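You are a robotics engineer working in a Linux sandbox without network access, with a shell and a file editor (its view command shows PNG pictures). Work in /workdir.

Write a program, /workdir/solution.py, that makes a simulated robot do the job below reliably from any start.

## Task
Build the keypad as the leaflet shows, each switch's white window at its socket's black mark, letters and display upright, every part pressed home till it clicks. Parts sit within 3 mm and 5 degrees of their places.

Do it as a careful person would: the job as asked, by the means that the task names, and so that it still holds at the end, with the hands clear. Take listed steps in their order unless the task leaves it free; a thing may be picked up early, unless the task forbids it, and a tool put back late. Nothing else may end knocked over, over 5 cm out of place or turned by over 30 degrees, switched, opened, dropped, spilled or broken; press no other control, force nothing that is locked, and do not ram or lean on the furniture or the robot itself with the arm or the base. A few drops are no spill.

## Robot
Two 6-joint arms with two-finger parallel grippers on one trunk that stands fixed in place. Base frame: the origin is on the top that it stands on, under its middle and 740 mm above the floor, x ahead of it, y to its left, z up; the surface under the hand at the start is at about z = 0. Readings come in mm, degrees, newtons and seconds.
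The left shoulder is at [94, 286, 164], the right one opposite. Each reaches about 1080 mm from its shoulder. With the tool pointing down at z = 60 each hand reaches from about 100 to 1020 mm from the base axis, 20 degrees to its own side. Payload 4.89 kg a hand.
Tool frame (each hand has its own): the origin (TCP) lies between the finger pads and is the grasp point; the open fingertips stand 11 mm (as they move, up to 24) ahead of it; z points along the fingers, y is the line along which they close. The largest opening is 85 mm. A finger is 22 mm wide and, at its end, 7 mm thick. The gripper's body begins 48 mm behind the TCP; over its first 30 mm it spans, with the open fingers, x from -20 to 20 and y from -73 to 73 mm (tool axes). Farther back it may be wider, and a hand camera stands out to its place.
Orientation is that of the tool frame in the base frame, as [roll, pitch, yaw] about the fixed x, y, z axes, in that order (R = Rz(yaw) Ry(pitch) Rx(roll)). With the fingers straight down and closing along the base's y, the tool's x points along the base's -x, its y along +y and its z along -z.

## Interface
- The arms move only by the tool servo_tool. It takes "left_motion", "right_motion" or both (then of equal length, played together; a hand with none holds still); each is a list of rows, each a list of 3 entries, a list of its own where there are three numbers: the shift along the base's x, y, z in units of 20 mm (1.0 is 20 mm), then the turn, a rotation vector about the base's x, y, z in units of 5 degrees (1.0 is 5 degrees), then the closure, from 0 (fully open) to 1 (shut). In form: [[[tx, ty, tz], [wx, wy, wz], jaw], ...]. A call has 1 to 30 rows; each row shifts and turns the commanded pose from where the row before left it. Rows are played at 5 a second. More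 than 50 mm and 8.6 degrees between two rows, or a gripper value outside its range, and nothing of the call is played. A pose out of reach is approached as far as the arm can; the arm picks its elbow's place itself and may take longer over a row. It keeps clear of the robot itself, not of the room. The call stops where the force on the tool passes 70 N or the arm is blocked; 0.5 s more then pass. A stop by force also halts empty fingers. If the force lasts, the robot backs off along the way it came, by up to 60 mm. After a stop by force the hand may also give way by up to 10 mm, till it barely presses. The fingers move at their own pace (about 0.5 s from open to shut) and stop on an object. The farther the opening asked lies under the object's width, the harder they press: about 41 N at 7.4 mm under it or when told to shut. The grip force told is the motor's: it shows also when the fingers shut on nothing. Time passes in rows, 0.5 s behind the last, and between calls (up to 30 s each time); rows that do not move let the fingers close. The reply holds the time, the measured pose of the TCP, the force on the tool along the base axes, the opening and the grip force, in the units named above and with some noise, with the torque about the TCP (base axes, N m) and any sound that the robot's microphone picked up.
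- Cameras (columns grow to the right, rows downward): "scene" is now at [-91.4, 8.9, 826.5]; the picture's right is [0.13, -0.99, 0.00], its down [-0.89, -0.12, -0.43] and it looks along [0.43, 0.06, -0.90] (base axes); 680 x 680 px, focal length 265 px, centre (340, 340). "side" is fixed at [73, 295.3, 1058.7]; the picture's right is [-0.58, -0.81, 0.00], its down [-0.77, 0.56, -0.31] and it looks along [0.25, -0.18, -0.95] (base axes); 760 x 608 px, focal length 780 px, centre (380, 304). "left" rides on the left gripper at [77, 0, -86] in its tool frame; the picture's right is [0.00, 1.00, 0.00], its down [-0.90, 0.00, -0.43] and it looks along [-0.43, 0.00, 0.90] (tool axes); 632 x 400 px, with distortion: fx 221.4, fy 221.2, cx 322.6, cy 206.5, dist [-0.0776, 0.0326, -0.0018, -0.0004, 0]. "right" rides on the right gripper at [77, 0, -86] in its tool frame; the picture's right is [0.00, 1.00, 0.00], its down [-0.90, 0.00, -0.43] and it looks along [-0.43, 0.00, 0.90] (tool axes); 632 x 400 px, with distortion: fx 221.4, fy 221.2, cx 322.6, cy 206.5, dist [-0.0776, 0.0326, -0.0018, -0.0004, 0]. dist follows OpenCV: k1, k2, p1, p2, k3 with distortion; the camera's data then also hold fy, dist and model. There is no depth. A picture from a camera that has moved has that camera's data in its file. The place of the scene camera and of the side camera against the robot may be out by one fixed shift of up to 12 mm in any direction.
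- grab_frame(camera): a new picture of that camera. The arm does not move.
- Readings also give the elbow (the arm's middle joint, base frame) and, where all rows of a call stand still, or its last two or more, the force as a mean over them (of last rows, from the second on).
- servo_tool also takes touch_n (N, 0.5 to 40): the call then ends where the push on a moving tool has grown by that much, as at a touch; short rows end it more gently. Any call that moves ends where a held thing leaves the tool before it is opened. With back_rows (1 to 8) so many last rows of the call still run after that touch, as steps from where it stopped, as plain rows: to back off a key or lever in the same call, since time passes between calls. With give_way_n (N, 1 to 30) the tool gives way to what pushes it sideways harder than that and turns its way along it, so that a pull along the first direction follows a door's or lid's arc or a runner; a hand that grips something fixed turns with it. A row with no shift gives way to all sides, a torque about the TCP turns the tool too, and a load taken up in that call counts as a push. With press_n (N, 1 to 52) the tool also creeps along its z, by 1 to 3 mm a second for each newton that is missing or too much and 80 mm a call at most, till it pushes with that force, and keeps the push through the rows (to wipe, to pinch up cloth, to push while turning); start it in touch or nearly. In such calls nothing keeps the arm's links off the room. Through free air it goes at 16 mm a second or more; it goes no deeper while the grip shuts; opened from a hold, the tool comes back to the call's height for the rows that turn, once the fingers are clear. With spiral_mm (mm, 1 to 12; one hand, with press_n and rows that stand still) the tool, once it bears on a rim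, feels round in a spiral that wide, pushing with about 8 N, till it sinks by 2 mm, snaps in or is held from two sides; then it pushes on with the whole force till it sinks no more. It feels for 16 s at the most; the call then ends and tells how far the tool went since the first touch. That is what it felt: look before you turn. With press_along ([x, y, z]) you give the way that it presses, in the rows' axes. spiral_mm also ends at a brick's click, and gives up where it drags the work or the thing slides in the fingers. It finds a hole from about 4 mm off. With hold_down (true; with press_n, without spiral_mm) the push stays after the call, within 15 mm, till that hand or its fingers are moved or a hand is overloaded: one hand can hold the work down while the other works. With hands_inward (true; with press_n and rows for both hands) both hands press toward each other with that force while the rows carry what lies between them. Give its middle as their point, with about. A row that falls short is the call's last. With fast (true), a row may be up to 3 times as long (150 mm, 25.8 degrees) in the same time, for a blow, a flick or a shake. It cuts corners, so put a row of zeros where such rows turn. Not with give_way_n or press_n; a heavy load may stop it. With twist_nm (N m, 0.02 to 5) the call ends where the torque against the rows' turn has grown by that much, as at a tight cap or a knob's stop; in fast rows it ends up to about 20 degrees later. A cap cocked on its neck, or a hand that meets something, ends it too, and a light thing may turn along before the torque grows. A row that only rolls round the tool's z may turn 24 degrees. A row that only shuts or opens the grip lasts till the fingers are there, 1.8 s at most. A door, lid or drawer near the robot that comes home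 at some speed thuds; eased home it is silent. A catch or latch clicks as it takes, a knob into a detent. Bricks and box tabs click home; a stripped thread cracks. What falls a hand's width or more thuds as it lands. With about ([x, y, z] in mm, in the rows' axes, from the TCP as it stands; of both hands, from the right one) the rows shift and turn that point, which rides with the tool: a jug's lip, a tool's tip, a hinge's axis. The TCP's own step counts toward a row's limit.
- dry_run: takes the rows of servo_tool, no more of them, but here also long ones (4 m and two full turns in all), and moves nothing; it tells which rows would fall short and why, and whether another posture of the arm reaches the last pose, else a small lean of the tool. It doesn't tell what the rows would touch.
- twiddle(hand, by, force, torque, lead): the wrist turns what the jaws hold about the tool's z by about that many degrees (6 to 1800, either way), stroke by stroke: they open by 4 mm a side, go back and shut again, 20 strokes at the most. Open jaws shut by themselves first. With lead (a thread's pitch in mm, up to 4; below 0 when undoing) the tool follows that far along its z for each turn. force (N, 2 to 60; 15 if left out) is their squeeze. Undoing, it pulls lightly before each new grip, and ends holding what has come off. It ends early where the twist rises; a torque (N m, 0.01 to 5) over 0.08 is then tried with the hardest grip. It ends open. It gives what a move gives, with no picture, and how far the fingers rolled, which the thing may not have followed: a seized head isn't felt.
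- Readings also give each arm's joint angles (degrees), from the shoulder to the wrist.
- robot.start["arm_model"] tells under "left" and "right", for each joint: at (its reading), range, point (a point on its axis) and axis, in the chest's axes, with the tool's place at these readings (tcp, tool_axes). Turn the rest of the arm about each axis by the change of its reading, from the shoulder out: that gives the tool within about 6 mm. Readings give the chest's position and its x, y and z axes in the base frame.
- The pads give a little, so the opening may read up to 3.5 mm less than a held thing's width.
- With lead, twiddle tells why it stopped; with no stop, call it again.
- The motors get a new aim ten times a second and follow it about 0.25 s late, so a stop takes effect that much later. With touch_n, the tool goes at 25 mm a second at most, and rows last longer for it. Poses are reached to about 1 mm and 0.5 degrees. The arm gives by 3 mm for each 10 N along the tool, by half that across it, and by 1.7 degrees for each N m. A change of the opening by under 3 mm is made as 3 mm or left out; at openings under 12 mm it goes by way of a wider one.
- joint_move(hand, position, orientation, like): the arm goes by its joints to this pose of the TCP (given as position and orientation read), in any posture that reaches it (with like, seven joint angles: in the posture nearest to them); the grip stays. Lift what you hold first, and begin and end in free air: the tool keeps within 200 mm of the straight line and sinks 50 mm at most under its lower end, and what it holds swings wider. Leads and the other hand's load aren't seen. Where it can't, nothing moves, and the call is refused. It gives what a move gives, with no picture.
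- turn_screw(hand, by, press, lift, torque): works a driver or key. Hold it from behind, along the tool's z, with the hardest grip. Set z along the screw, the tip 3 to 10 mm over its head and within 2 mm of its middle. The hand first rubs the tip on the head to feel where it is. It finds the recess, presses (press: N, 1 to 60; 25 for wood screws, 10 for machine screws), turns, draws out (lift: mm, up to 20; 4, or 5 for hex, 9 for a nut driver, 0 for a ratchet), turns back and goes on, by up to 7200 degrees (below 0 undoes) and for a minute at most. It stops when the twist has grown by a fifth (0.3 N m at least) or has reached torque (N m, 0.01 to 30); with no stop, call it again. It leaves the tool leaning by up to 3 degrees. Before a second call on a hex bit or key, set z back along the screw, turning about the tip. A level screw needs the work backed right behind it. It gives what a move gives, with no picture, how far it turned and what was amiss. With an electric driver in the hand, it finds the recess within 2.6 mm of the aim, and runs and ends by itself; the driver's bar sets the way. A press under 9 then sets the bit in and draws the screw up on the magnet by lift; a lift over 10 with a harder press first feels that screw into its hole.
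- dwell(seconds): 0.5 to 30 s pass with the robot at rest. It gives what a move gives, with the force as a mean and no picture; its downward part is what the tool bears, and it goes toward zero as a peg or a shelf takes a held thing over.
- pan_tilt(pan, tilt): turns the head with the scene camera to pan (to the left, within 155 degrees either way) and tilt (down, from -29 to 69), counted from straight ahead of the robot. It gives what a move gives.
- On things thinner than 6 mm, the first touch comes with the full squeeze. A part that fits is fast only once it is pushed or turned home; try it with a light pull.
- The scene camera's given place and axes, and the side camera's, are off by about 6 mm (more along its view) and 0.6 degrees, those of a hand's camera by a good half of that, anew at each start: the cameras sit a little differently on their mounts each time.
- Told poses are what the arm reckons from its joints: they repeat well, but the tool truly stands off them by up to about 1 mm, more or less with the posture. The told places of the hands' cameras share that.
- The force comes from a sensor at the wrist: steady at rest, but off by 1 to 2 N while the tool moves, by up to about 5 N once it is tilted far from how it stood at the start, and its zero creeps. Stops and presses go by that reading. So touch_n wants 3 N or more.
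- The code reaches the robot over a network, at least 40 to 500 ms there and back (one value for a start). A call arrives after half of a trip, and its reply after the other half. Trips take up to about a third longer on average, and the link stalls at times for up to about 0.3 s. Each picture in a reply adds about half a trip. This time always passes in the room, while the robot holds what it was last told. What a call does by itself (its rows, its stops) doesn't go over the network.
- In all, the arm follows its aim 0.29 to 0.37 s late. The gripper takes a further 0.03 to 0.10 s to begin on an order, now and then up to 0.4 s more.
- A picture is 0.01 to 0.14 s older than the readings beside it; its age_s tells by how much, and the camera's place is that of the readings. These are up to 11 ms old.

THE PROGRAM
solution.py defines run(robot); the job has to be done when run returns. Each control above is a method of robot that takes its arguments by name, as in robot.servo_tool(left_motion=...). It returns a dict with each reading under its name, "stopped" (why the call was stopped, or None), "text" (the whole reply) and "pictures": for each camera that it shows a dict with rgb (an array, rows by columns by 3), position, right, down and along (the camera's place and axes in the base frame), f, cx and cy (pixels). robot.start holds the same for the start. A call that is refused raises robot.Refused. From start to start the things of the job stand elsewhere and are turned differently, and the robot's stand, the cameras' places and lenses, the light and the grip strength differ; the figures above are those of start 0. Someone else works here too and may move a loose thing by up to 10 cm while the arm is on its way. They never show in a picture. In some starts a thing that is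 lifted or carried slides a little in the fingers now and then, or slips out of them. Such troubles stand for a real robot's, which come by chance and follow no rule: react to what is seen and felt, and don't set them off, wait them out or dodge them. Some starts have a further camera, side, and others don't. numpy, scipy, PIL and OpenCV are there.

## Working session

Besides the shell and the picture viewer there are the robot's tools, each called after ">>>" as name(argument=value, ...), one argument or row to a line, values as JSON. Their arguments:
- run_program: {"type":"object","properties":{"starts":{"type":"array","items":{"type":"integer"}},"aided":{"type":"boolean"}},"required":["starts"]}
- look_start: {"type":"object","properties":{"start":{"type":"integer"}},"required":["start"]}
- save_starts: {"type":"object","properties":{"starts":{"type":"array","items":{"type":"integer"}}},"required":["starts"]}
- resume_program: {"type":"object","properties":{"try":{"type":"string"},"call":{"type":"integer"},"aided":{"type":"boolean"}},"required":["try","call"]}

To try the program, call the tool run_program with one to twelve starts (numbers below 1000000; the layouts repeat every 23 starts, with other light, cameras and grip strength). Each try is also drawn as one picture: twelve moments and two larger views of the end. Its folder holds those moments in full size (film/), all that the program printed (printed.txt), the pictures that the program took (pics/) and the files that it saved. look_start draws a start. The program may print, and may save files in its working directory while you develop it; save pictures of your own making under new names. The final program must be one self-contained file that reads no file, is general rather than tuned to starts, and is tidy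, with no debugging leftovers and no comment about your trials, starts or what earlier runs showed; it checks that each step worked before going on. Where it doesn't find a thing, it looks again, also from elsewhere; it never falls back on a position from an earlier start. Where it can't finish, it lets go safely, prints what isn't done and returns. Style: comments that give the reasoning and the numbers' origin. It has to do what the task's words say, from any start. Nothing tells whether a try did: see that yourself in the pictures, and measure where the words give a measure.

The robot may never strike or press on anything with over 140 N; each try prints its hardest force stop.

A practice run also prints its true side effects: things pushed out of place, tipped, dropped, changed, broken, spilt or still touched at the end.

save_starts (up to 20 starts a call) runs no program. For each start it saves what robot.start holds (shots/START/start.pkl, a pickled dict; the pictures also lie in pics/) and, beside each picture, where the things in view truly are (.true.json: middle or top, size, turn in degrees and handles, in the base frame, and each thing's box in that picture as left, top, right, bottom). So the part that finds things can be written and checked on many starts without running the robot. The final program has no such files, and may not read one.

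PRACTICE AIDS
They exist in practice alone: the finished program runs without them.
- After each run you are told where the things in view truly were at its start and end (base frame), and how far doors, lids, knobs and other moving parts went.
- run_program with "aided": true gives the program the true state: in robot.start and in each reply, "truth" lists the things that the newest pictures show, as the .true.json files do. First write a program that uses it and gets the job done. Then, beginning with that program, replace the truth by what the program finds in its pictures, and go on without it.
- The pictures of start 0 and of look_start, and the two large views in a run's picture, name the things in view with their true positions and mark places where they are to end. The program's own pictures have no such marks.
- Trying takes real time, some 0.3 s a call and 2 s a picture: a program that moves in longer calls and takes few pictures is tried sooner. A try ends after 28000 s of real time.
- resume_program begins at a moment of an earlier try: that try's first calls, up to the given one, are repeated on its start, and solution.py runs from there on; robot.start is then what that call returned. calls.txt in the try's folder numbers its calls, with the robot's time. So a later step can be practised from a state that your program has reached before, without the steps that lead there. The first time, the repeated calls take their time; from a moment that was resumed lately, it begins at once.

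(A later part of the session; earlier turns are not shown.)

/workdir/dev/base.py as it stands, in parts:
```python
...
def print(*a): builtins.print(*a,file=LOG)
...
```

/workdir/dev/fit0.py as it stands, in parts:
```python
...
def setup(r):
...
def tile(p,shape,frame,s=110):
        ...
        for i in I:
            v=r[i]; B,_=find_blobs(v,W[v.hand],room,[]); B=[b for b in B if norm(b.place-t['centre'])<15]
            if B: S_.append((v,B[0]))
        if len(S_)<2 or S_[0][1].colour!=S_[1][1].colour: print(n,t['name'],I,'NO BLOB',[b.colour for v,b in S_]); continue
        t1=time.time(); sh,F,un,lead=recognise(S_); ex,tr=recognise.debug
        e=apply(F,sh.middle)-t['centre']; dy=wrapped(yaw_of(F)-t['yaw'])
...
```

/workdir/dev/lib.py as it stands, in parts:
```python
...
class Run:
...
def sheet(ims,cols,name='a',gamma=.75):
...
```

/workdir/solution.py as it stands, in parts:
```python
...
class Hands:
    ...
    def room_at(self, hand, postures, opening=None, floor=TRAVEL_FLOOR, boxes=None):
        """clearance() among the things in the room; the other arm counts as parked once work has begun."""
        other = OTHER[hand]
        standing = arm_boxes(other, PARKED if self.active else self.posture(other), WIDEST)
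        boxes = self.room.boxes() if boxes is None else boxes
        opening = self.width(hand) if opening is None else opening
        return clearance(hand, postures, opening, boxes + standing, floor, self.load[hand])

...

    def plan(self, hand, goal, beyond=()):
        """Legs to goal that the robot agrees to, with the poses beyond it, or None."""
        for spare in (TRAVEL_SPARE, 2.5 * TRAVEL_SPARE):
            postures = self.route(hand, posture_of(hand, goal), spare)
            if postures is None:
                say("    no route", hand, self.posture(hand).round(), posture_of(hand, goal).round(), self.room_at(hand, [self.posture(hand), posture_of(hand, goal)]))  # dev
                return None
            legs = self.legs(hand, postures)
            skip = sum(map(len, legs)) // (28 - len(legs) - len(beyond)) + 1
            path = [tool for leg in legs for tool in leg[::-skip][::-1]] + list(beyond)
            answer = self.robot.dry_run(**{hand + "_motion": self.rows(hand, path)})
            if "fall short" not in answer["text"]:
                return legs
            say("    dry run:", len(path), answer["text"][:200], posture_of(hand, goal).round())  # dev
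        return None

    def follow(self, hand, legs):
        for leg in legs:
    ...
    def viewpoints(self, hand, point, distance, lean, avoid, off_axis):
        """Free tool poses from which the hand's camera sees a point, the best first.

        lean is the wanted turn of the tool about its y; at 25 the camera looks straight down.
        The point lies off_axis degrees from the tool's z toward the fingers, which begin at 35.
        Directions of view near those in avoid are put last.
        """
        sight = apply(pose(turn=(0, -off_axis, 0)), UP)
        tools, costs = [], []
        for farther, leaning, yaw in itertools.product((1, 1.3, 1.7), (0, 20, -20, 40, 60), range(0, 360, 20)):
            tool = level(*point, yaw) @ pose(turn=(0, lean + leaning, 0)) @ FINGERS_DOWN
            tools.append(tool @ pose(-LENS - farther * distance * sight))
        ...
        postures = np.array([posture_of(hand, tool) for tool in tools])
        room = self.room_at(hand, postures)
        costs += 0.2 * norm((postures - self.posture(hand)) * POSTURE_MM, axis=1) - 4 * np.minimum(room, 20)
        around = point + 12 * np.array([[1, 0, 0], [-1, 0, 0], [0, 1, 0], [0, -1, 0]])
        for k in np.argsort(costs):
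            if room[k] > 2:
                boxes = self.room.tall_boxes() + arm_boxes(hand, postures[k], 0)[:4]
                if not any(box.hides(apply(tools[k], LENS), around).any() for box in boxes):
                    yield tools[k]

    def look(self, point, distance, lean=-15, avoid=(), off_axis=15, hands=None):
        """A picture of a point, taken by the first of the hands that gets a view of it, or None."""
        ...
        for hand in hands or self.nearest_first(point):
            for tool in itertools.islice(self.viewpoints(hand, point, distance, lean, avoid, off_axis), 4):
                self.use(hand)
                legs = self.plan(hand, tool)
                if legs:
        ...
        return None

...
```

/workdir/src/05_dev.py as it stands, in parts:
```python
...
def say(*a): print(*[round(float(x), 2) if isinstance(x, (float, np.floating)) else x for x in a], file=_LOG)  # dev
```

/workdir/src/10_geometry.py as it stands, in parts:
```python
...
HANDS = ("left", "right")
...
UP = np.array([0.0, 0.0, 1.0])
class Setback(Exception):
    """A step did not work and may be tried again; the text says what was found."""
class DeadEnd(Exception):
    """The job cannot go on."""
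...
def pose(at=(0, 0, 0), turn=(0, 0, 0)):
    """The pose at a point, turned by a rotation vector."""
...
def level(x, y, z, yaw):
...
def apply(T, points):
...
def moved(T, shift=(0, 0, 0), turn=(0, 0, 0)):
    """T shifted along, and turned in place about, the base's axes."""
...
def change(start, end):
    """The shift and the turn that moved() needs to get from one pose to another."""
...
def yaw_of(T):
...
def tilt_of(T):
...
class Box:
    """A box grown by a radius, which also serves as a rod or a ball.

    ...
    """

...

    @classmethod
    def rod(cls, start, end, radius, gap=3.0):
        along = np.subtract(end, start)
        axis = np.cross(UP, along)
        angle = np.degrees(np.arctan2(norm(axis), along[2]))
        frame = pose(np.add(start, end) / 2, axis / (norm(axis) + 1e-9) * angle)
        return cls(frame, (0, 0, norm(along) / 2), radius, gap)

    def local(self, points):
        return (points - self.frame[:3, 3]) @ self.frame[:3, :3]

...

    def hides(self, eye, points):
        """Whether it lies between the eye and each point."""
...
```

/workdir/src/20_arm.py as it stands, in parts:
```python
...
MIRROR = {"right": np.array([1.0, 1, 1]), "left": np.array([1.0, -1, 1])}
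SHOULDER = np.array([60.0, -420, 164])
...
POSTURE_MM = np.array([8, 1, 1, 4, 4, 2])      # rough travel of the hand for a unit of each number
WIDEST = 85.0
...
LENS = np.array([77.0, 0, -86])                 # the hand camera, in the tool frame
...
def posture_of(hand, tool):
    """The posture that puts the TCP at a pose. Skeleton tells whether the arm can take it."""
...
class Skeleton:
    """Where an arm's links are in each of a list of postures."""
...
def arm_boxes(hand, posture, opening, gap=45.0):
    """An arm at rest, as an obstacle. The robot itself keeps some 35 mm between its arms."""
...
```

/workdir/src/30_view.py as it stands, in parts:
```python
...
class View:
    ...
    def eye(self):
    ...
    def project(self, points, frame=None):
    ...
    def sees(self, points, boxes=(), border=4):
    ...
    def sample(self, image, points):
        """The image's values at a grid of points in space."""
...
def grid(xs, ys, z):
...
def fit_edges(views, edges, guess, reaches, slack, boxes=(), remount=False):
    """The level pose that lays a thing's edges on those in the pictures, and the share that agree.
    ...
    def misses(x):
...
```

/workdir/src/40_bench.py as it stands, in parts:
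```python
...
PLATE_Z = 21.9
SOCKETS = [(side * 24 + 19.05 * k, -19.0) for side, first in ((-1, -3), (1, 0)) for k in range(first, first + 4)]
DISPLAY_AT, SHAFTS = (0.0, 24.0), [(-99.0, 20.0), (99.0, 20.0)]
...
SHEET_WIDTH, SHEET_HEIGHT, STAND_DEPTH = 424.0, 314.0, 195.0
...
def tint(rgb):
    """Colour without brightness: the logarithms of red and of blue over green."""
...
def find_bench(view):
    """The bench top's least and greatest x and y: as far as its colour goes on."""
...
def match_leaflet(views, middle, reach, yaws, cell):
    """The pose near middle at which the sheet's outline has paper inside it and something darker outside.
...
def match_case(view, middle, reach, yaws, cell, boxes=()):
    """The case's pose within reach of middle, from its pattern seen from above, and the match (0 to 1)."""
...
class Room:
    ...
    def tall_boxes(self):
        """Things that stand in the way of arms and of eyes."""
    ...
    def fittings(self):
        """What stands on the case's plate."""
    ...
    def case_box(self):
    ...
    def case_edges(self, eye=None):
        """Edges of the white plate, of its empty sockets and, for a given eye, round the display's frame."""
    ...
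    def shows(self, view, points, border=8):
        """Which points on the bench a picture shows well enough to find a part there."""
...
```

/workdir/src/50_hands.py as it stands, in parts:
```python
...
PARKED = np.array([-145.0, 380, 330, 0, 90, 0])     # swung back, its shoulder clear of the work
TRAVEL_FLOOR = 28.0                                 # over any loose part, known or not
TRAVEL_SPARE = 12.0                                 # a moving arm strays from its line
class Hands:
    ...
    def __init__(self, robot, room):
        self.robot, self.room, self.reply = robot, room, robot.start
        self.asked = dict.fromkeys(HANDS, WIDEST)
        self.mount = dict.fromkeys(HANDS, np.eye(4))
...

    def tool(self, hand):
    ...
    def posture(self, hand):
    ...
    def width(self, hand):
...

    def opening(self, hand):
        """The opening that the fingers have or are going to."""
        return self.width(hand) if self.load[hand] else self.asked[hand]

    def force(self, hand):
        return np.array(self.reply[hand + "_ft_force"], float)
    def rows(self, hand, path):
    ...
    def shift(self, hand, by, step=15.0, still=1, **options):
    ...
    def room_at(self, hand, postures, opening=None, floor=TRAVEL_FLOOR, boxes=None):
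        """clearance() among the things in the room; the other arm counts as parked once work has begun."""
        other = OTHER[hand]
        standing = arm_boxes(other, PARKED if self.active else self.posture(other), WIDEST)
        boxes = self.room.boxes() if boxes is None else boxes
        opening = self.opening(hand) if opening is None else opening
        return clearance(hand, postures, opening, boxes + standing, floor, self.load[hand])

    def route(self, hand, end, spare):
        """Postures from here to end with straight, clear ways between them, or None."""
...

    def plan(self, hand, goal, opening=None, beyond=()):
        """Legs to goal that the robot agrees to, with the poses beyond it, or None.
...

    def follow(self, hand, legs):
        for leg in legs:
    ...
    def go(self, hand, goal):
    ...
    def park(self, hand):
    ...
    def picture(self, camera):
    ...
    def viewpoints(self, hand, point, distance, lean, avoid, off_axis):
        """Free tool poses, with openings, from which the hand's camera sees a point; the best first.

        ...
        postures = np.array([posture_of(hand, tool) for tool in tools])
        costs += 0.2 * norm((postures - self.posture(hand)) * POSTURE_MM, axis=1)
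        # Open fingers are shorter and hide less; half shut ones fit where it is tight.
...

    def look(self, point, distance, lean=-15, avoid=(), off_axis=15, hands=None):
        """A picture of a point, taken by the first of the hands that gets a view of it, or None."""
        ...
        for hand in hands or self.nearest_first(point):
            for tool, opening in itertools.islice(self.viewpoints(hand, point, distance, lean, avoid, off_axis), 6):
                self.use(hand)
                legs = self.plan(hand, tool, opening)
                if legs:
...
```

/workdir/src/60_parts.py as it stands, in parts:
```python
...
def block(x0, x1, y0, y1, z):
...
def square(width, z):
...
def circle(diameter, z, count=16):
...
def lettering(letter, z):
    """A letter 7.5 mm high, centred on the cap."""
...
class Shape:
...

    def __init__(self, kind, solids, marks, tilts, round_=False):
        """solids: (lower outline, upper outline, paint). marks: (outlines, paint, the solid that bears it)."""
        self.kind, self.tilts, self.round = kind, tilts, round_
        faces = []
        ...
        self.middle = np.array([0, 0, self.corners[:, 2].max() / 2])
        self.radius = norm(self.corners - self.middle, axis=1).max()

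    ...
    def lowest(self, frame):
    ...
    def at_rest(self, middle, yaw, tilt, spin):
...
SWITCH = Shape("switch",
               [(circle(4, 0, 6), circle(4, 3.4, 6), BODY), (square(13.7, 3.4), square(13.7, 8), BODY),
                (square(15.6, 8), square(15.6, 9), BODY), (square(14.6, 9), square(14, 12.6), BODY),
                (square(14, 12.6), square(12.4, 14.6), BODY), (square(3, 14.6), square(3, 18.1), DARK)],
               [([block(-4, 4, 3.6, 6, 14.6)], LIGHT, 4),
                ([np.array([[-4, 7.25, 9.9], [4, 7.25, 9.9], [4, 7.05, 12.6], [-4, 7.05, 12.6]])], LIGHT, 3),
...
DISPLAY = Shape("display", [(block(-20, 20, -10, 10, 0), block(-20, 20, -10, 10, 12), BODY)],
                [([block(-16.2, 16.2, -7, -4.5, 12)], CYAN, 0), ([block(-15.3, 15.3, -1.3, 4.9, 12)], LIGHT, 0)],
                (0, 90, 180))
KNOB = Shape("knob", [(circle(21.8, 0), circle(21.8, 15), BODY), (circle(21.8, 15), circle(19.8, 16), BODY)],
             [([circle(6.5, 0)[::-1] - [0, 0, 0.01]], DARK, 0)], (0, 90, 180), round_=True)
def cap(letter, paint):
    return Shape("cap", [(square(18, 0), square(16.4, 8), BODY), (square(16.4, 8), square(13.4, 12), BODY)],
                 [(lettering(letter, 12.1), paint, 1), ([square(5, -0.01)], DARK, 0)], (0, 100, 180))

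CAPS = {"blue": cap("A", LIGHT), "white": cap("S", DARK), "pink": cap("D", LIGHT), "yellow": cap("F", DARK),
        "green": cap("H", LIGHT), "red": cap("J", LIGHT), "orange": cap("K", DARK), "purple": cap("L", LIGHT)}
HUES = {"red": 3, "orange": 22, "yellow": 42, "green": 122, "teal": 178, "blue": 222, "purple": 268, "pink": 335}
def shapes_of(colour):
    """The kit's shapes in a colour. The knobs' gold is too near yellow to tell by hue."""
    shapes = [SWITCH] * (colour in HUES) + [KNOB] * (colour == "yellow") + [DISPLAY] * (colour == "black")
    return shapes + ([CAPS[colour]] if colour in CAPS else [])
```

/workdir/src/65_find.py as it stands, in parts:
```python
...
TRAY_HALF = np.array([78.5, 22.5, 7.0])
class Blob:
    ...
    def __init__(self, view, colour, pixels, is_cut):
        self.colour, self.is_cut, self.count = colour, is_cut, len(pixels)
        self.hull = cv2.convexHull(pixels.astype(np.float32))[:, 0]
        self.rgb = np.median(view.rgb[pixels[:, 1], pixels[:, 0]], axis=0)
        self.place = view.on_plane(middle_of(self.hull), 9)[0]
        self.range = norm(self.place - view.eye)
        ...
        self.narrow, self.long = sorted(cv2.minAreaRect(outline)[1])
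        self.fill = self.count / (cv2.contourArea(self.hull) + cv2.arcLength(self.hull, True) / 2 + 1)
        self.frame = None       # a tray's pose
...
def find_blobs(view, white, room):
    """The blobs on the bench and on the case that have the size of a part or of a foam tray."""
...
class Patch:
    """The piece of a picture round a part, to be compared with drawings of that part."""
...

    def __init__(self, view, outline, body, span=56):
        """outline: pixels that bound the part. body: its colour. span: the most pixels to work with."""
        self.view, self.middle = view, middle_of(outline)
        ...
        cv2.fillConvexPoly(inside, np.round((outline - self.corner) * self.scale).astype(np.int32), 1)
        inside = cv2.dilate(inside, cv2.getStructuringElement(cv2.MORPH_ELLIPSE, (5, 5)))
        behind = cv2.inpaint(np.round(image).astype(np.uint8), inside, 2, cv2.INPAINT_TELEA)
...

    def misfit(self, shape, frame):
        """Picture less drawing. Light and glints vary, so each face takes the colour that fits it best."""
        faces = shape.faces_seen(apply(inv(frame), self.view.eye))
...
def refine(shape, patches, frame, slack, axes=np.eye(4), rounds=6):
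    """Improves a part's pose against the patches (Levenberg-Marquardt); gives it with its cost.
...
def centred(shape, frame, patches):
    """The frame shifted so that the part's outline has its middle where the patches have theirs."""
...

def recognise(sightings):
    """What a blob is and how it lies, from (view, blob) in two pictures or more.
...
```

```bash
cd /workdir; python - <<'E'
p='/workdir/src/50_hands.py'; s=open(p).read()
old=s[s.index('    def plan(self'):s.index('    def follow')]
new='''    def plan(self, hand, goal, beyond=()):
        """Legs to goal that the robot agrees to, with the poses beyond it, or None."""
        for spare in (TRAVEL_SPARE, 2.5 * TRAVEL_SPARE):
            postures = self.route(hand, posture_of(hand, goal), spare)
            if postures is None:
                say("    no route", hand, self.posture(hand).round(), posture_of(hand, goal).round(), self.room_at(hand, [self.posture(hand), posture_of(hand, goal)]))  # dev
                break
            legs = self.legs(hand, postures)
            skip = sum(map(len, legs)) // (28 - len(legs) - len(beyond)) + 1
            path = [tool for leg in legs for tool in leg[::-skip][::-1]] + list(beyond)
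            answer = self.robot.dry_run(**{hand + "_motion": self.rows(hand, path)})
            if "fall short" not in answer["text"]:
                return legs
            say("    dry run:", len(path), answer["text"][:200], posture_of(hand, goal).round(), self.room_at(hand, [posture_of(hand, goal)]))  # dev
        return None

'''
s=s.replace(old,new)
old=s[s.index('        costs += 0.2 * norm'):s.index('    def look(self')]
new='''        room = self.room_at(hand, postures)
        costs += 0.2 * norm((postures - self.posture(hand)) * POSTURE_MM, axis=1) - 8 * np.minimum(room, 15)
        around = point + 12 * np.array([[1, 0, 0], [-1, 0, 0], [0, 1, 0], [0, -1, 0]])
        for k in np.argsort(costs):
            if room[k] > 2:
                boxes = self.room.tall_boxes() + arm_boxes(hand, postures[k], 0)[:4]
                if not any(box.hides(apply(tools[k], LENS), around).any() for box in boxes):
                    yield tools[k]

'''
s=s.replace(old,new)
s=s.replace('"""Free tool poses, with openings, from which the hand\'s camera sees a point; the best first.','"""Free tool poses from which the hand\'s camera sees a point, the best first.')
s=s.replace("for tool, opening in itertools.islice","for tool in itertools.islice").replace("legs = self.plan(hand, tool, opening)","legs = self.plan(hand, tool)")
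s=s.replace("def look(self, point, distance, lean=-15, avoid=(), off_axis=15, hands=None):","def look(self, point, distance, lean, off_axis, avoid=(), hands=None):")
s=s.replace('''    def opening(self, hand):
        """The opening that the fingers have or are going to."""
        return self.width(hand) if self.load[hand] else self.asked[hand]

''','')
s=s.replace("opening = self.opening(hand) if opening is None else opening","opening = self.width(hand) if opening is None else opening")
s=s.replace("dict.fromkeys(HANDS, WIDEST)","dict.fromkeys(HANDS, AJAR)")
s=s.replace('''TRAVEL_FLOOR = 28.0                                 # over any loose part, known or not''','''AJAR = 30.0                                         # the opening of an empty hand on its way
TRAVEL_FLOOR = 30.0                                 # over any loose part, known or not''')
s=s.replace("self.posture(other), WIDEST)","self.posture(other), self.width(other))")
open(p,'w').write(s)

p='/workdir/src/60_parts.py'; s=open(p).read()
s=s.replace('''    """The kit's shapes in a colour. The knobs' gold is too near yellow to tell by hue."""
    shapes = [SWITCH] * (colour in HUES) + [KNOB] * (colour == "yellow") + [DISPLAY] * (colour == "black")''','''    """The kit's shapes in a colour. The knobs' gold is too near yellow and orange to tell by hue."""
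    shapes = [SWITCH] * (colour in HUES) + [KNOB] * (colour in ("yellow", "orange")) + [DISPLAY] * (colour == "black")''')
s+='''

# How each kind goes in, as felt with the wrist. home: its foot's height over the plate when it has
# clicked. rest: how far over home it stands in its place unpressed. rim: the same if it misses.
# grip: how far up the part the fingertips stay, clear of the plate and the frame. aside: their
# shift toward the case's +x, which keeps the 22 mm wide fingers off the neighbour fitted before.
Seat = namedtuple("Seat", "home rest rim grip aside")
SEATS = {"switch": Seat(-8.0, 1.5, 5.2, 9.4, 1.5), "cap": Seat(6.8, 1.1, 3.6, 3.0, 2.8),
         "display": Seat(0.0, 1.3, 3.0, 5.0, 0.0), "knob": Seat(2.0, 1.5, 11.0, 5.0, 0.0)}

# The leaflet's steps in their order; keys are counted from the left, the display being on top.
Step = namedtuple("Step", "name colour shape at")
STEPS = ([Step(f"the {colour} switch", colour, SWITCH, at) for colour, at in
          zip(("red", "yellow", "green", "blue", "purple", "orange", "teal", "pink"), SOCKETS)]
         + [Step("the display", "black", DISPLAY, DISPLAY_AT)]
         + [Step(f"the {colour} cap", colour, shape, at) for (colour, shape), at in zip(CAPS.items(), SOCKETS)]
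         + [Step(f"the {side} knob", "yellow", KNOB, at) for side, at in zip(HANDS, SHAFTS)])
'''
open(p,'w').write(s)

p='/workdir/src/65_find.py'; s=open(p).read()
s=s.replace('''    def __init__(self, view, outline, body, span=56):
        """outline: pixels that bound the part. body: its colour. span: the most pixels to work with."""''','''    def __init__(self, view, outline, span=60):
        """outline: pixels that bound the part. span: the most pixels to work with."""''')
s=s.replace('''        inside = cv2.dilate(inside,''','''        body = np.median(image[inside > 0], axis=0)
        inside = cv2.dilate(inside,''')
s=s.replace('''    def misfit(self, shape, frame):
''','''    @classmethod
    def around(cls, view, shape, frame, margin):
        """The patch where a part is expected, give or take margin pixels."""
        pixels = view.project(apply(frame, shape.corners))
        grown = np.concatenate([pixels + step for step in circle(2 * margin, 0, 8)[:, :2]])
        return cls(view, cv2.convexHull(grown.astype(np.float32))[:, 0])

    def misfit(self, shape, frame):
''')
old=s[s.index('def recognise'):]
new='''def track(views, shape, frame, slack, axes=np.eye(4)):
    """A part's pose near where it is expected, and the share of what is there that it leaves unexplained."""
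    for margin in (2.5, 0.5):
        patches = [Patch.around(view, shape, frame, margin) for view in views]
        frame, cost = refine(shape, patches, frame, slack, axes)
    track.debug = patches  # dev
    return frame, cost / sum(patch.contrast for patch in patches)


def recognise(sightings, colour):
    """What a blob is and how it lies, from (view, blob) in two pictures or more.

    Gives the shape, its frame, the share left unexplained, and by what share the same pose turned
    a quarter or half round fits worse.
    """
    rough, exact = ([Patch(view, blob.hull, span) for view, blob in sightings] for span in (26, 60))
    place = sightings[0][1].place
    trials = []
    for shape in shapes_of(colour):
        place = apply(centred(shape, shape.at_rest(place, 0, 0, 0), rough), shape.middle)
        for tilt in shape.tilts:
            tipped = tilt % 180 > 0
            spins = (0, 90, 180, 270) if tipped and not shape.round else (0,)
            yaws = range(0, 360, 18) if tipped or not shape.round else (0,)
            frames = [centred(shape, shape.at_rest(place, yaw, tilt, spin), rough) for yaw in yaws for spin in spins]
            costs = [sum((patch.misfit(shape, frame) ** 2).sum() for patch in rough) for frame in frames]
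            trials += [(shape, frames[k]) for k in np.argsort(costs)[:3]]
    slack = (9, 9, 9, 2, 2, 90)
    trials = [(shape, *refine(shape, rough, frame, (9, 9, 9, 0, 0, 90), rounds=3)) for shape, frame in trials]
    trials = [(shape, *refine(shape, exact, frame, slack, rounds=3))
              for shape, frame, _ in sorted(trials, key=lambda t: t[2])[:4]]
    shape, frame, _ = min(trials, key=lambda t: t[2])
    exact = [Patch.around(view, shape, frame, 0.5) for view, _ in sightings]
    turns = sorted((refine(shape, exact, frame @ level(0, 0, 0, spin), slack)
                    for spin in ((0,) if shape.round else (0, 180) if shape is DISPLAY else (0, 90, 180, 270))),
                   key=lambda t: t[1])
    frame, cost = turns[0]
    lead = turns[1][1] / cost - 1 if len(turns) > 1 else 1.0
    recognise.debug = exact, [(t[0].kind, round(tilt_of(t[1])), round(t[2] / cost, 2)) for t in trials]  # dev
    return shape, frame, cost / sum(patch.contrast for patch in exact), lead
'''
s=s.replace(old,new)
s=s.replace('''        self.rgb = np.median(view.rgb[pixels[:, 1], pixels[:, 0]], axis=0)
''','')
s=s.replace("self.colour, self.is_cut, self.count = colour, is_cut, len(pixels)","self.colour, self.is_cut = colour, is_cut").replace("self.fill = self.count /","self.fill = len(pixels) /")
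open(p,'w').write(s)
E
cd dev; sed -i 's/B,_=find_blobs(v,W\[v.hand\],room,\[\])/B=find_blobs(v,W[v.hand],room)/; s/recognise(S_)/recognise(S_,S_[0][1].colour)/' fit0.py; (python fit0.py 1 2 9 > ../tmp/o1.txt 2>&1 & python fit0.py 13 27 33 > ../tmp/o2.txt 2>&1; wait); cat ../tmp/o1.txt ../tmp/o2.txt | grep -E 'BAD|NO BLOB|Err|lead 0\.[01]|un 0\.[1-9]' | cut -c1-110; cat ../tmp/o?.txt | wc -l
```

```text
1 37 white cap e [-0.2  0.3 -0.6] yaw 0.8 tilt 0/0 un 0.084 lead 0.07 [('cap', 95, np.float64(5.28))] 0.4 1.9s
1 39 green cap e [-0.1 -0.1 -0.6] yaw -0.2 tilt 0/0 un 0.013 lead 0.06 [('cap', 177, np.float64(13.9))] 0.4 2.
1 key switch [49, 50] NO BLOB []
1 57 pink switch e [-1.4 -0.4 -2.2] yaw 178.0 tilt 79/144 un 0.126 lead 0.03 [('cap', 11, np.float64(1.14))] 0
2 31 green cap e [0.8 0.2 0. ] yaw -0.1 tilt 1/0 un 0.012 lead 0.16 [('cap', 100, np.float64(16.15))] 0.5 2.7s
2 37 black display e [-0.7 -0.3 -1. ] yaw -0.2 tilt 2/0 un 0.134 lead 0.30 [('display', 178, np.float64(1.49))
2 39 white cap e [ 0.4  0.2 -0.5] yaw -0.1 tilt 1/0 un 0.028 lead 0.02 [('cap', 172, np.float64(6.44))] 0.3 2.
2 key switch [45, 46] NO BLOB []
9 39 green cap e [-1.1  0.5 -0.5] yaw 0.7 tilt 1/0 un 0.012 lead 0.06 [('cap', 103, np.float64(19.26))] 0.5 3.
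9 45 white cap e [-0.6  0.8 -0.4] yaw -0.2 tilt 0/0 un 0.049 lead 0.02 [('cap', 172, np.float64(4.52))] 0.4 1.
9 55 teal switch e [-0.8  0.  -0.1] yaw 5.3 tilt 76/77 un 0.057 lead 0.11 [('switch', 106, np.float64(1.18))] 
13 37 white cap e [-0.3 -0.6 -0.4] yaw 0.8 tilt 1/0 un 0.055 lead 0.07 [('cap', 94, np.float64(5.05))] 0.7 1.5
13 tall keycap [41, 42] NO BLOB ['green']
27 34 green cap e [ 0.6 -0.2 -0.3] yaw 0.1 tilt 0/0 un 0.012 lead 0.07 [('cap', 169, np.float64(15.18))] 0.4 2
27 38 white cap e [ 0.5 -0.4 -0.4] yaw -0.8 tilt 1/0 un 0.036 lead 0.01 [('cap', 172, np.float64(6.03))] 0.6 1
27 key switch [48, 49] NO BLOB ['red']
33 39 green cap e [-0.1 -0.1 -0.4] yaw 179.8 tilt 1/0 un 0.011 lead 0.00 [('cap', 100, np.float64(22.25))] 0.7
89
```

```bash
cd /workdir/dev; cat > let0.py <<'E'
from fit0 import *
import copy
def letter_only(shape):
    L=copy.copy(shape); k=len(shape.paints)-2
    L.faces_seen=lambda eye: np.array([k]); return L
ims=[]
for n in sys.argv[1:]:
    r=Run('016_start'+n); room,W=setup(r)
    for t,I in r.d['close']:
        if 'cap' not in t['name']: continue
        S_=[]
        for i in I:
            v=r[i]; B=[b for b in find_blobs(v,W[v.hand],room) if norm(b.place-t['centre'])<15]
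            if B: S_.append((v,B[0]))
        if len(S_)<2 or S_[0][1].colour not in('green','white'): continue
        sh=CAPS[S_[0][1].colour]; F=level(*t['centre'][:2],0,t['yaw']); F,un=track([v for v,b in S_],sh,F,(3,3,3,1,1,3)); L=letter_only(sh); out=[]; row=[]
        for v,b in S_:
            p=Patch(v,cv2.convexHull(v.project(apply(F,square(8.6,12))).astype(np.float32))[:,0]); c=[]
            for spin in (0,180):
                G,cost=refine(L,[p],F@level(0,0,0,spin),(2,2,2,0,0,5),rounds=8); c.append(cost)
            out+=[round(c[1]/c[0]-1,2),round(c[0]/p.contrast,3)]; row.append(tile(p,L,G@level(0,0,0,180),130))
        print(n,S_[0][1].colour,[float(x) for x in out]); ims.append(np.hstack(row))
sheet(ims,3,gamma=1)
E
python let0.py 1 2 9 13 27 33
```

```text
1 white [0.04, 0.305, 0.07, 0.434]
1 green [0.02, 0.296, 0.01, 0.268]
2 green [0.0, 0.188, 0.01, 0.124]
2 white [0.03, 0.361, 0.15, 0.155]
9 green [0.07, 0.09, 0.06, 0.087]
9 white [0.05, 0.423, 0.12, 0.297]
13 white [0.06, 0.278, 0.02, 0.548]
27 green [0.01, 0.449, -0.03, 0.087]
27 white [0.16, 0.203, 0.17, 0.094]
33 white [0.16, 0.268, 0.21, 0.156]
33 green [0.03, 0.069, 0.06, 0.056]
```

View /workdir/tmp/a.png

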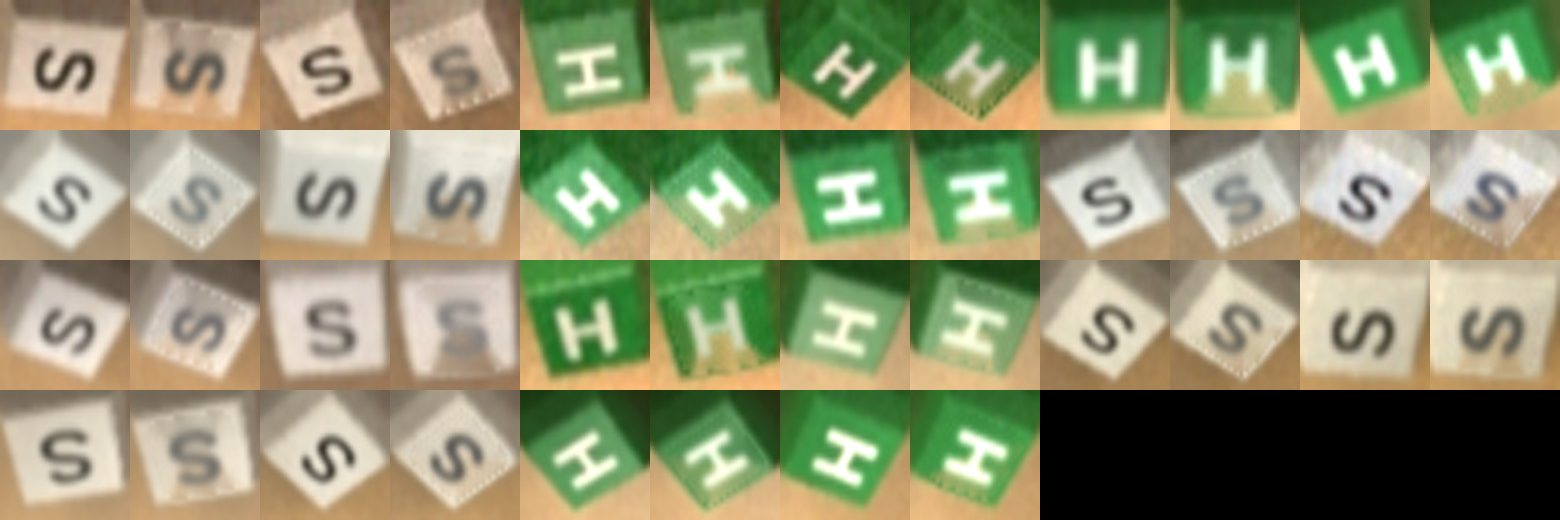

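```bash
cd /workdir/dev; cat >> ../src/65_find.py <<'E'


def uprightness(view, letter, frame):
    """About 1 if the letter on a cap stands as the frame says, and -1 if it stands on its head.

    H and S differ from themselves turned half round by a fraction of a pixel. What is left when the
    turned picture is taken from the picture shows just that, whatever the blur and the light.
    """
    steps = np.linspace(-5, 5, 41)
    spots = grid(steps * 0.85, steps, 12.1)
    canvas = np.zeros((400, 400), np.float32)       # 25 pixels to the mm
    cv2.fillPoly(canvas, [np.int32(16 * (25 * loop[:, :2] + 199.5)) for loop in lettering(letter, 0)], 1, shift=4)
    canvas = cv2.GaussianBlur(canvas, (0, 0), 25 * 0.4)
    brightness = view.rgb.mean(2)
    left, top = np.maximum(view.project(apply(frame, spots)).min((0, 1)).astype(int) - 8, 0)

    def photo(shift):
        pixels = view.project(apply(frame, spots + [*shift, 0])) - [left, top]
        return map_coordinates(brightness[top:top + 70, left:left + 70], pixels.T[::-1], order=3, mode="nearest")

    def drawing(shift):
        return map_coordinates(canvas, (25 * (spots[..., :2] + shift) + 199.5).T[::-1], order=1)

    def halves(sample):
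        """What stays and what changes in a half turn about the best middle, light's slope apart."""
        def changing(x):
            image = sample(x[:2]) + (spots[..., :2] @ x[2:]).T
            return (image - image[::-1, ::-1]).ravel()
        fit = least_squares(changing, np.full(4, 0.01), diff_step=None)
        image = sample(fit.x[:2])
        return (image + image[::-1, ::-1] - 2 * image.mean()).ravel(), fit.fun

    (even, odd), (drawn_even, drawn_odd) = halves(photo), halves(drawing)
    return (odd @ drawn_odd / (drawn_odd @ drawn_odd)) / (even @ drawn_even / (drawn_even @ drawn_even))
E
cat > let0.py <<'E'
from fit0 import *
for n in sys.argv[1:]:
    r=Run('016_start'+n); room,W=setup(r)
    for t,I in r.d['close']:
        if 'cap' not in t['name']: continue
        v=r[I[0]]; B=[b for b in find_blobs(v,W[v.hand],room) if norm(b.place-t['centre'])<15]
        if not B or B[0].colour not in('green','white'): continue
        sh=CAPS[B[0].colour]; out=[]
        for i in range(1,r.n):
            v=r[i]; d=norm(v.eye-t['centre'])
            if d<200 and v.sees(np.array(t['centre'])+[[0,0,6],[10,0,6],[-10,0,6],[0,10,6],[0,-10,6]],border=20).all() and (v.eye[2]-12)/d>.6:
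                F,un=track([v],sh,level(*t['centre'][:2],0,t['yaw']),(3,3,0,0,0,3))
                if un<.2: out.append('%d:%.2f'%(d,uprightness(v,'H' if B[0].colour=='green' else 'S',F)))
        print(n,B[0].colour,*out)
E
time python let0.py 1 2 9 13 27 33
```

```text
1 white 80:1.31 104:1.35
1 green 196:0.95
2 green
2 white
9 green
9 white
13 white
13 green
27 green
27 white 195:1.28 196:1.18 100:1.32
33 white
33 green 94:1.56
real	0m13.552s
user	0m13.842s
sys	0m0.284s
```

```bash
cd /workdir/dev; sed -i "s/if un<.2: out.append('%d:%.2f'%(d,/out.append('%d:un%.2f:%.2f'%(d,un,/" let0.py; python let0.py 1 2 9 13 27 33
```

```text
1 white 80:un0.02:1.31 104:un0.06:1.35
1 green 196:un0.02:0.95
2 green
2 white
9 green
9 white
13 white
13 green
27 green
27 white 195:un0.03:1.28 196:un0.04:1.18 100:un0.02:1.32
33 white
33 green 94:un0.01:1.56
```

```bash
cd /workdir/dev; cat > x.py <<'E'
from fit0 import *
r=Run('016_start2')
for t,I in r.d['close'][:1]:
  for i in I:
    v=r[i]; P=np.array(t['centre'])+[[0,0,6],[10,0,6],[-10,0,6],[0,10,6],[0,-10,6]]
    print(v.project(P)[0],v.sees(P,border=20),(v.eye[2]-12)/norm(v.eye-t['centre']),v.eye,t['centre'],[k for k,b in enumerate(v.blockers) if b.hides(v.eye,P).any()])
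E
python x.py
```

```text
[334.5  179.02] [ True  True  True  True  True] 0.5755303980973251 [ 293.01 -371.36   79.97] [209.0, -409.0, 6.0] []
[335.25 180.5 ] [ True  True  True  True  True] 0.5714502769022726 [ 301.1  -401.85   79.44] [209.0, -409.0, 6.0] []
```

```bash
cd /workdir/dev; sed -i "s|/d>.6|/d>.5|; s/'%d:un%.2f:%.2f'%(d,un,/'%d:%.2f'%(d,/" let0.py; python let0.py 1 2 9 13 27 33
```

```text
1 white 115:1.29 80:1.31 104:1.35 117:1.10 117:0.81
1 green 196:0.95 117:1.82 116:1.53
2 green 118:0.79 118:1.11
2 white 131:0.90 117:0.75 117:0.97
9 green 113:0.87 114:1.41
9 white 112:1.31 113:1.20
13 white 119:0.88 120:1.09
13 green 119:0.88 119:5.04
27 green 110:0.88 110:1.01
27 white 195:1.28 196:1.18 100:1.32 109:1.30 110:1.03
33 white 110:1.42 111:1.47
33 green 94:1.56 110:1.01 110:0.66
```

```bash
cd /workdir; python - <<'E'
p='/workdir/src/60_parts.py'; s=open(p).read()
s=s.replace("def __init__(self, kind, solids, marks, tilts, round_=False):","def __init__(self, kind, solids, marks, tilts, round_=False, letter=None):")
s=s.replace("self.kind, self.tilts, self.round = kind, tilts, round_","self.kind, self.tilts, self.round, self.letter = kind, tilts, round_, letter")
s=s.replace("DARK, 0)], (0, 100, 180))","DARK, 0)], (0, 100, 180), letter=letter)")
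s=s.replace('''        self.radius = norm''','''        self.half = np.abs(self.corners - self.middle).max(0)
        self.radius = norm''')
open(p,'w').write(s)
p='/workdir/src/65_find.py'; s=open(p).read()
up=s[s.index('def uprightness'):]; s=s[:s.index('def uprightness')].rstrip()+'\n'
up=up.replace(", diff_step=None","")
s=s.replace('def recognise(',up.rstrip()+'\n\n\ndef recognise(')
old=s[s.index('    trials = [(shape, *refine(shape, exact'):]
new='''    trials = [(shape, *refine(shape, exact, frame, slack, rounds=3))
              for shape, frame, _ in sorted(trials, key=lambda t: t[2])[:5]]
    shape, frame, cost = min(trials, key=lambda t: t[2])
    leads = [c / cost - 1 for s, f, c in trials if s is not shape or f[:3, 2] @ frame[:3, 2] < 0.95]
    recognise.debug = exact, [(t[0].kind, round(tilt_of(t[1])), round(t[2] / cost, 2)) for t in trials]  # dev

    exact = [Patch.around(view, shape, frame, 0.5) for view, _ in sightings]
    is_even = shape.letter in ("H", "S")
    spins = (0,) if shape.round else (0, 180) if shape is DISPLAY else (0, 90) if is_even else (0, 90, 180, 270)
    turns = sorted((refine(shape, exact, frame @ level(0, 0, 0, spin), slack) for spin in spins), key=lambda t: t[1])
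    frame, cost = turns[0]
    if tilt_of(frame) < 45:         # of a part that has to be stood up first, the spin does not matter yet
        leads += [c / cost - 1 for _, c in turns[1:]]
        if is_even:
            upright = np.mean([np.clip(uprightness(view, shape.letter, frame), -1, 1) for view, _ in sightings])
            frame = frame @ level(0, 0, 0, 180 * (upright < 0))
            leads.append(abs(upright))
    return shape, frame, cost / sum(patch.contrast for patch in exact), min(leads, default=1.0)
'''
s=s.replace(old,new)
s=s.replace('''and by what share the same pose turned
    a quarter or half round fits worse.''','''and by what share the next best answer
    fits worse.''')
open(p,'w').write(s)
E
cat > src/70_scout.py <<'E'


# ------------------------------------------------------------ keeping track of the bench

class Spot:
    """A loose part or a tray. A part's shape and frame are known once it has been inspected."""

    def __init__(self):
        self.votes, self.place, self.size = Counter(), np.zeros(3), 0.0
        self.shape = self.frame = None
        self.misses = self.failures = 0

    @property
    def colour(self):
        return self.votes.most_common(1)[0][0]

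    def add(self, blob):
        """Near pictures count far more than distant ones."""
        weight = blob.range ** -3
        self.votes[blob.colour] += weight
        share = weight / self.votes.total()
        self.misses = 0
        self.size += share * (np.sqrt(blob.narrow * blob.long) - self.size)
        if blob.frame is not None:
            self.frame, self.place = blob.frame, blob.place
        elif self.frame is None:
            self.place += share * (blob.place - self.place)

    def box(self):
        if self.colour == "tray":
            return Box(self.frame, TRAY_HALF - [0, 0, 0.5], gap=0.5)
        if self.frame is not None:
            return Box(self.frame @ pose(self.shape.middle), self.shape.half, gap=2)
        return Box(pose(self.place + UP), (0, 0, 2), 0.68 * max(self.size, 16))


class Scout:
    """Finds things with the cameras, and notes in the room what each picture shows."""

    def __init__(self, hands):
        self.hands, self.room = hands, hands.room
        self.white = {}
        self.last_seen = None       # where to begin looking for a part that has gone

    def look_round(self):
        """Clears the head's view, finds the big things, calibrates each hand's camera and surveys the bench."""
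        hands, room = self.hands, self.room
        for hand in HANDS:      # at 390 mm the fingers pass over the leaflet, wherever it stands
            hands.shift(hand, UP * max(0, 390 - hands.tool(hand)[2, 3]), step=35)
        for hand in HANDS:      # drawn in before swinging back, since the wall's place is not known yet
            hands.go(hand, Skeleton(hand, np.array([-50, 330, 390, 0, 90, 0])).tools[0])
            hands.park(hand)
        self.look_from_head()
        corners = []
        for hand in HANDS:
            self.find_case(hand)
            self.calibrate(hand)
            corner = apply(room.leaflet, (0, -MIRROR[hand][1] * SHEET_WIDTH / 3, 0))
            corners += filter(None, [hands.look(corner, 320, 5, 10, hands=[hand])])
            for view in corners[-1:]:
                self.note(view)
            for _ in itertools.islice(self.sweep(room.case[:3, 3] - [0, 200 * MIRROR[hand][1], 0], 330, hand), 6):
                pass
        leaflet, contrast = match_leaflet(corners, room.leaflet[:3, 3], 60, yaw_of(room.leaflet) + np.arange(-6, 7), 3)
        say("leaflet", change(room.leaflet, leaflet), contrast)  # dev
        if contrast > 0.17:     # a true match gives 0.2 to 0.3
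            room.leaflet, room.doubt = leaflet, 4.0

    def look_from_head(self):
        for pan, tilt in ((0, 62), (20, 58), (-20, 58), (0, 69)):
            self.hands.robot.pan_tilt(pan=pan, tilt=tilt)
            view = self.hands.picture("scene")
            if self.room.leaflet is None:
                leaflet, contrast = match_leaflet([view], (520, 0), 400, range(-45, 46, 3), 8)
                if contrast < 0.12:
                    continue
                self.room.bench, self.room.leaflet = find_bench(view), leaflet
            case, match = match_case(view, (300, 0), 400, range(0, 360, 5), 3, self.room.tall_boxes())
            say("head", self.room.bench.ravel(), self.room.leaflet[:2, 3], case[:2, 3], yaw_of(case), match)  # dev
            if match > 0.4:
                self.room.case = case
                return
        raise DeadEnd("the case and the leaflet were not both found")

    # -- the case

    def measure_case(self, view, reaches=(4, 2.5, 2)):
        """Corrects the case's pose from its edges in a picture; False if they are not where it should be."""
        room = self.room
        case, share, _ = fit_edges([view], room.case_edges(view.eye), room.case, reaches, (5, 5, 1, 3),
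                                   room.tall_boxes() + room.fittings())
        say("   case", *change(room.case, case)[0], change(room.case, case)[1][2], "share", share)  # dev
        if share > 0.6:
            room.case = case
        return share > 0.6

    def find_case(self, hand):
        """Finds the case with a hand's camera, though it may have been pushed a hand's width and turned."""
        room, eyes = self.room, []
        for distance, reach in ((240, 50), (330, 130), (330, 130), (400, 250)):
            view = self.hands.look(room.case[:3, 3], distance, 10, 10, eyes, [hand])
            if view is None:
                continue
            eyes.append(view.eye)
            rough, match = match_case(view, room.case[:3, 3], reach, range(0, 360, 5), 3, room.tall_boxes())
            say("  find case", match)  # dev
            if match > 0.4:
                before = room.case
                room.case = match_case(view, rough[:3, 3], 8, yaw_of(rough) + np.arange(-4, 4.1), 1.5)[0]
                if self.measure_case(view):
                    room.case[2, 3] = PLATE_Z
                    return
                room.case = before
        raise Setback("the case is not where it was")

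    def calibrate(self, hand):
        """Finds how the hand's camera really sits, and how it shows white, from six views of the case."""
        room, views = self.room, []
        for x, distance, lean in ((-50, 160, -15), (50, 160, -15), (0, 150, 0), (-50, 150, 25), (50, 150, 0),
                                  (0, 170, -25), (0, 200, -15), (0, 200, 15)):
            view = self.hands.look(apply(room.case, (x, 0, 0)), distance, lean, 10, [v.eye for v in views], [hand])
            seen, match = match_case(view, room.case[:3, 3], 14, [yaw_of(room.case)], 1) if view else (None, 0)
            if match > 0.4:
                view.frame = moved(view.frame, room.case[:3, 3] - seen[:3, 3])
                views.append(view)
            if len(views) == 6:
                break
        if len(views) < 4:
            raise Setback(f"the {hand} camera had too few views of the case")
        case, share, mount = fit_edges(views, room.case_edges(), room.case, (4, 2.5, 2), (5, 5, 0.1, 3),
                                       room.tall_boxes(), remount=True)
        say(hand, "calibrated", case[:3, 3], yaw_of(case), share, *change(np.eye(4), mount))  # dev
        if share < 0.6:
            raise Setback(f"the {hand} camera's views of the case disagree")
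        room.case, self.hands.mount[hand] = case, mount
        plate = apply(case, grid(np.arange(-110, 111, 10), [-36, 0], 0))
        self.white[hand] = np.median(np.concatenate(
            [tint(view.sample(view.rgb, plate)).reshape(-1, 2)[view.sees(plate.reshape(-1, 3))] for view in views]), 0)

    # -- loose things

    def note(self, view):
        """Brings the spots up to date with a picture; gives each spot's blob in it."""
        room, seen = self.room, {}
        blobs = find_blobs(view, self.white[view.hand], room)
        for blob in (blob for blob in blobs if not blob.is_cut):
            is_tray = blob.colour == "tray"
            known = [(norm(spot.place - blob.place), k) for k, spot in enumerate(room.spots)
                     if (spot.colour == "tray") == is_tray and spot not in seen]
            distance, k = min(known, default=(np.inf, 0))
            if distance > (30 if is_tray else 12 + 0.015 * blob.range):
                room.spots.append(Spot())
                k = -1
            room.spots[k].add(blob)
            seen[room.spots[k]] = blob
        for spot in [spot for spot in room.spots if spot not in seen]:
            outline = (apply(spot.frame, block(-90, 90, -34, 34, 0)) if spot.colour == "tray"
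                       else spot.place + square(24, 0))
            if (norm(spot.place - view.eye) < 400 and room.shows(view, outline).all()
                    and not room.case_box().hides(view.eye, outline).any()
                    and all(norm(blob.place - spot.place) > 16 for blob in blobs)):
                spot.misses += 1
                if spot.misses >= (5 if spot.colour == "tray" else 2):
                    say("   gone", spot.colour, spot.place)  # dev
                    room.spots.remove(spot)
        return seen

    def sweep(self, middle, radius, hand=None):
        """Looks over the bench, round middle first, and pauses after each picture."""
        room = self.room
        places = grid(np.arange(room.bench[0, 0] + 15, room.bench[1, 0], 30), np.arange(-780, 781, 30), 9).reshape(-1, 3)
        places = places[norm(places - middle, axis=1) < 1.5 * radius]
        solid = room.tall_boxes() + [Box(pose(SHOULDER * m), (0, 0, 200), 70) for m in MIRROR.values()]
        places = places[np.min([box.distance(places) for box in solid], axis=0) > 5]
        eyes = []
        while len(places):
            apart = norm(places[:, None] - places, axis=-1)
            worth = (apart < 140) @ np.exp(-(norm(places - middle, axis=1) / radius) ** 2)
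            side = -MIRROR[hand or self.hands.active][1]
            best = np.argmax(worth * np.where(side * places[:, 1] > -60, 1, 0.01 if hand else 0.4))
            view = self.hands.look(places[best], 280, 15, 15, eyes[-1:], hand and [hand])
            unseen = apart[best] > (20 if view else 70)
            if view:
                eyes.append(view.eye)
                self.note(view)
                for corner in square(24, 0):
                    unseen |= (apart[best] > 20) & False
                shown = np.all([room.shows(view, places + corner) for corner in square(24, 0)], axis=0)
                unseen &= ~shown | (norm(places - view.eye, axis=1) > 430)
                yield
            places = places[unseen]

    def inspect(self, spot):
        """Looks at a spot closely from two sides or more, until it is clear what lies there and how."""
        room, sightings, eyes = self.room, [], []
        spot.shape = spot.frame = None
        self.last_seen = spot.place.copy()
        for _ in range(5):
            view = self.hands.look(spot.place, 115, -30, 8, eyes)
            if view is None:
                break
            eyes.append(view.eye)
            blob = self.note(view).get(spot)
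            if spot not in room.spots:
                return False
            sightings += [(view, blob)] if blob else []
            if blob is None or len(sightings) < 2:
                continue
            shape, frame, unexplained, lead = recognise(sightings, spot.colour)
            say("  seen", spot.colour, shape.kind, frame[:3, 3], "yaw", yaw_of(frame), "tilt", tilt_of(frame), "un", unexplained, "lead", lead, "size", spot.size)  # dev
            if unexplained > 0.22:      # true fits leave under 0.14; it may have moved between the pictures
                del sightings[0]
            elif lead > 0.25 or len(sightings) > 3:
                spot.shape, spot.frame = shape, self.grounded(shape, frame)
                spot.place = apply(spot.frame, shape.middle)
                return True
        spot.failures += 1
        return False

    def grounded(self, shape, frame):
        """The frame put level and down on the bench, a tray or the plate, if it is nearly so."""
        middle = apply(frame, shape.middle)
        if tilt_of(frame) < 8:
            frame = shape.at_rest(middle, yaw_of(frame), 0, 0)
        heights = [0.0]
        if any(spot.colour == "tray" and spot.box().distance(middle) < 12 for spot in self.room.spots):
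            heights += [2 * TRAY_HALF[2]] + [2 * TRAY_HALF[2] + SEATS["switch"].home] * (shape is SWITCH)
        if self.room.case_box().distance(middle) < 15:
            heights.append(PLATE_Z)
        over = min((shape.lowest(frame) - height for height in heights), key=abs)
        return moved(frame, -over * UP) if abs(over) < 2.5 else frame

    def find(self, step):
        """The spot of the part for a step, freshly inspected."""
        usual_size = {"switch": 15.5, "cap": 18.0, "knob": 23.0, "display": 32.0}[step.shape.kind]

        def is_it(spot):
            return spot.shape is step.shape and (step.shape is KNOB or spot.colour == step.colour)

        def sweeps():
            """Each number is how often a spot may have failed before, and still be worth a look."""
            yield 0
            for middle, radius, patience in ((self.last_seen, 100, 0), (None, 450, 0), (None, 700, 1)):
                middle = self.room.case[:3, 3] if middle is None else middle
                yield from (patience for _ in self.sweep(middle, radius))
                yield patience + 1

        for patience in sweeps():
            passed = []
            while likely := [spot for spot in self.room.spots if spot not in passed and spot.failures <= patience and (
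                    is_it(spot) or spot.shape is None and spot.votes[step.colour] > 0.15 * spot.votes.total())]:
                spot = min(likely, key=lambda s: (not is_it(s), abs(s.size - usual_size)))
                if self.inspect(spot) and is_it(spot):
                    return spot
                passed.append(spot)
        raise DeadEnd(f"{step.name} was not found")
E
python - <<'E'
p='/workdir/src/70_scout.py'; s=open(p).read()
s=s.replace('''                for corner in square(24, 0):
                    unseen |= (apart[best] > 20) & False
''','')
open(p,'w').write(s)
E
python -V
```

```text
Python 3.13.15
```

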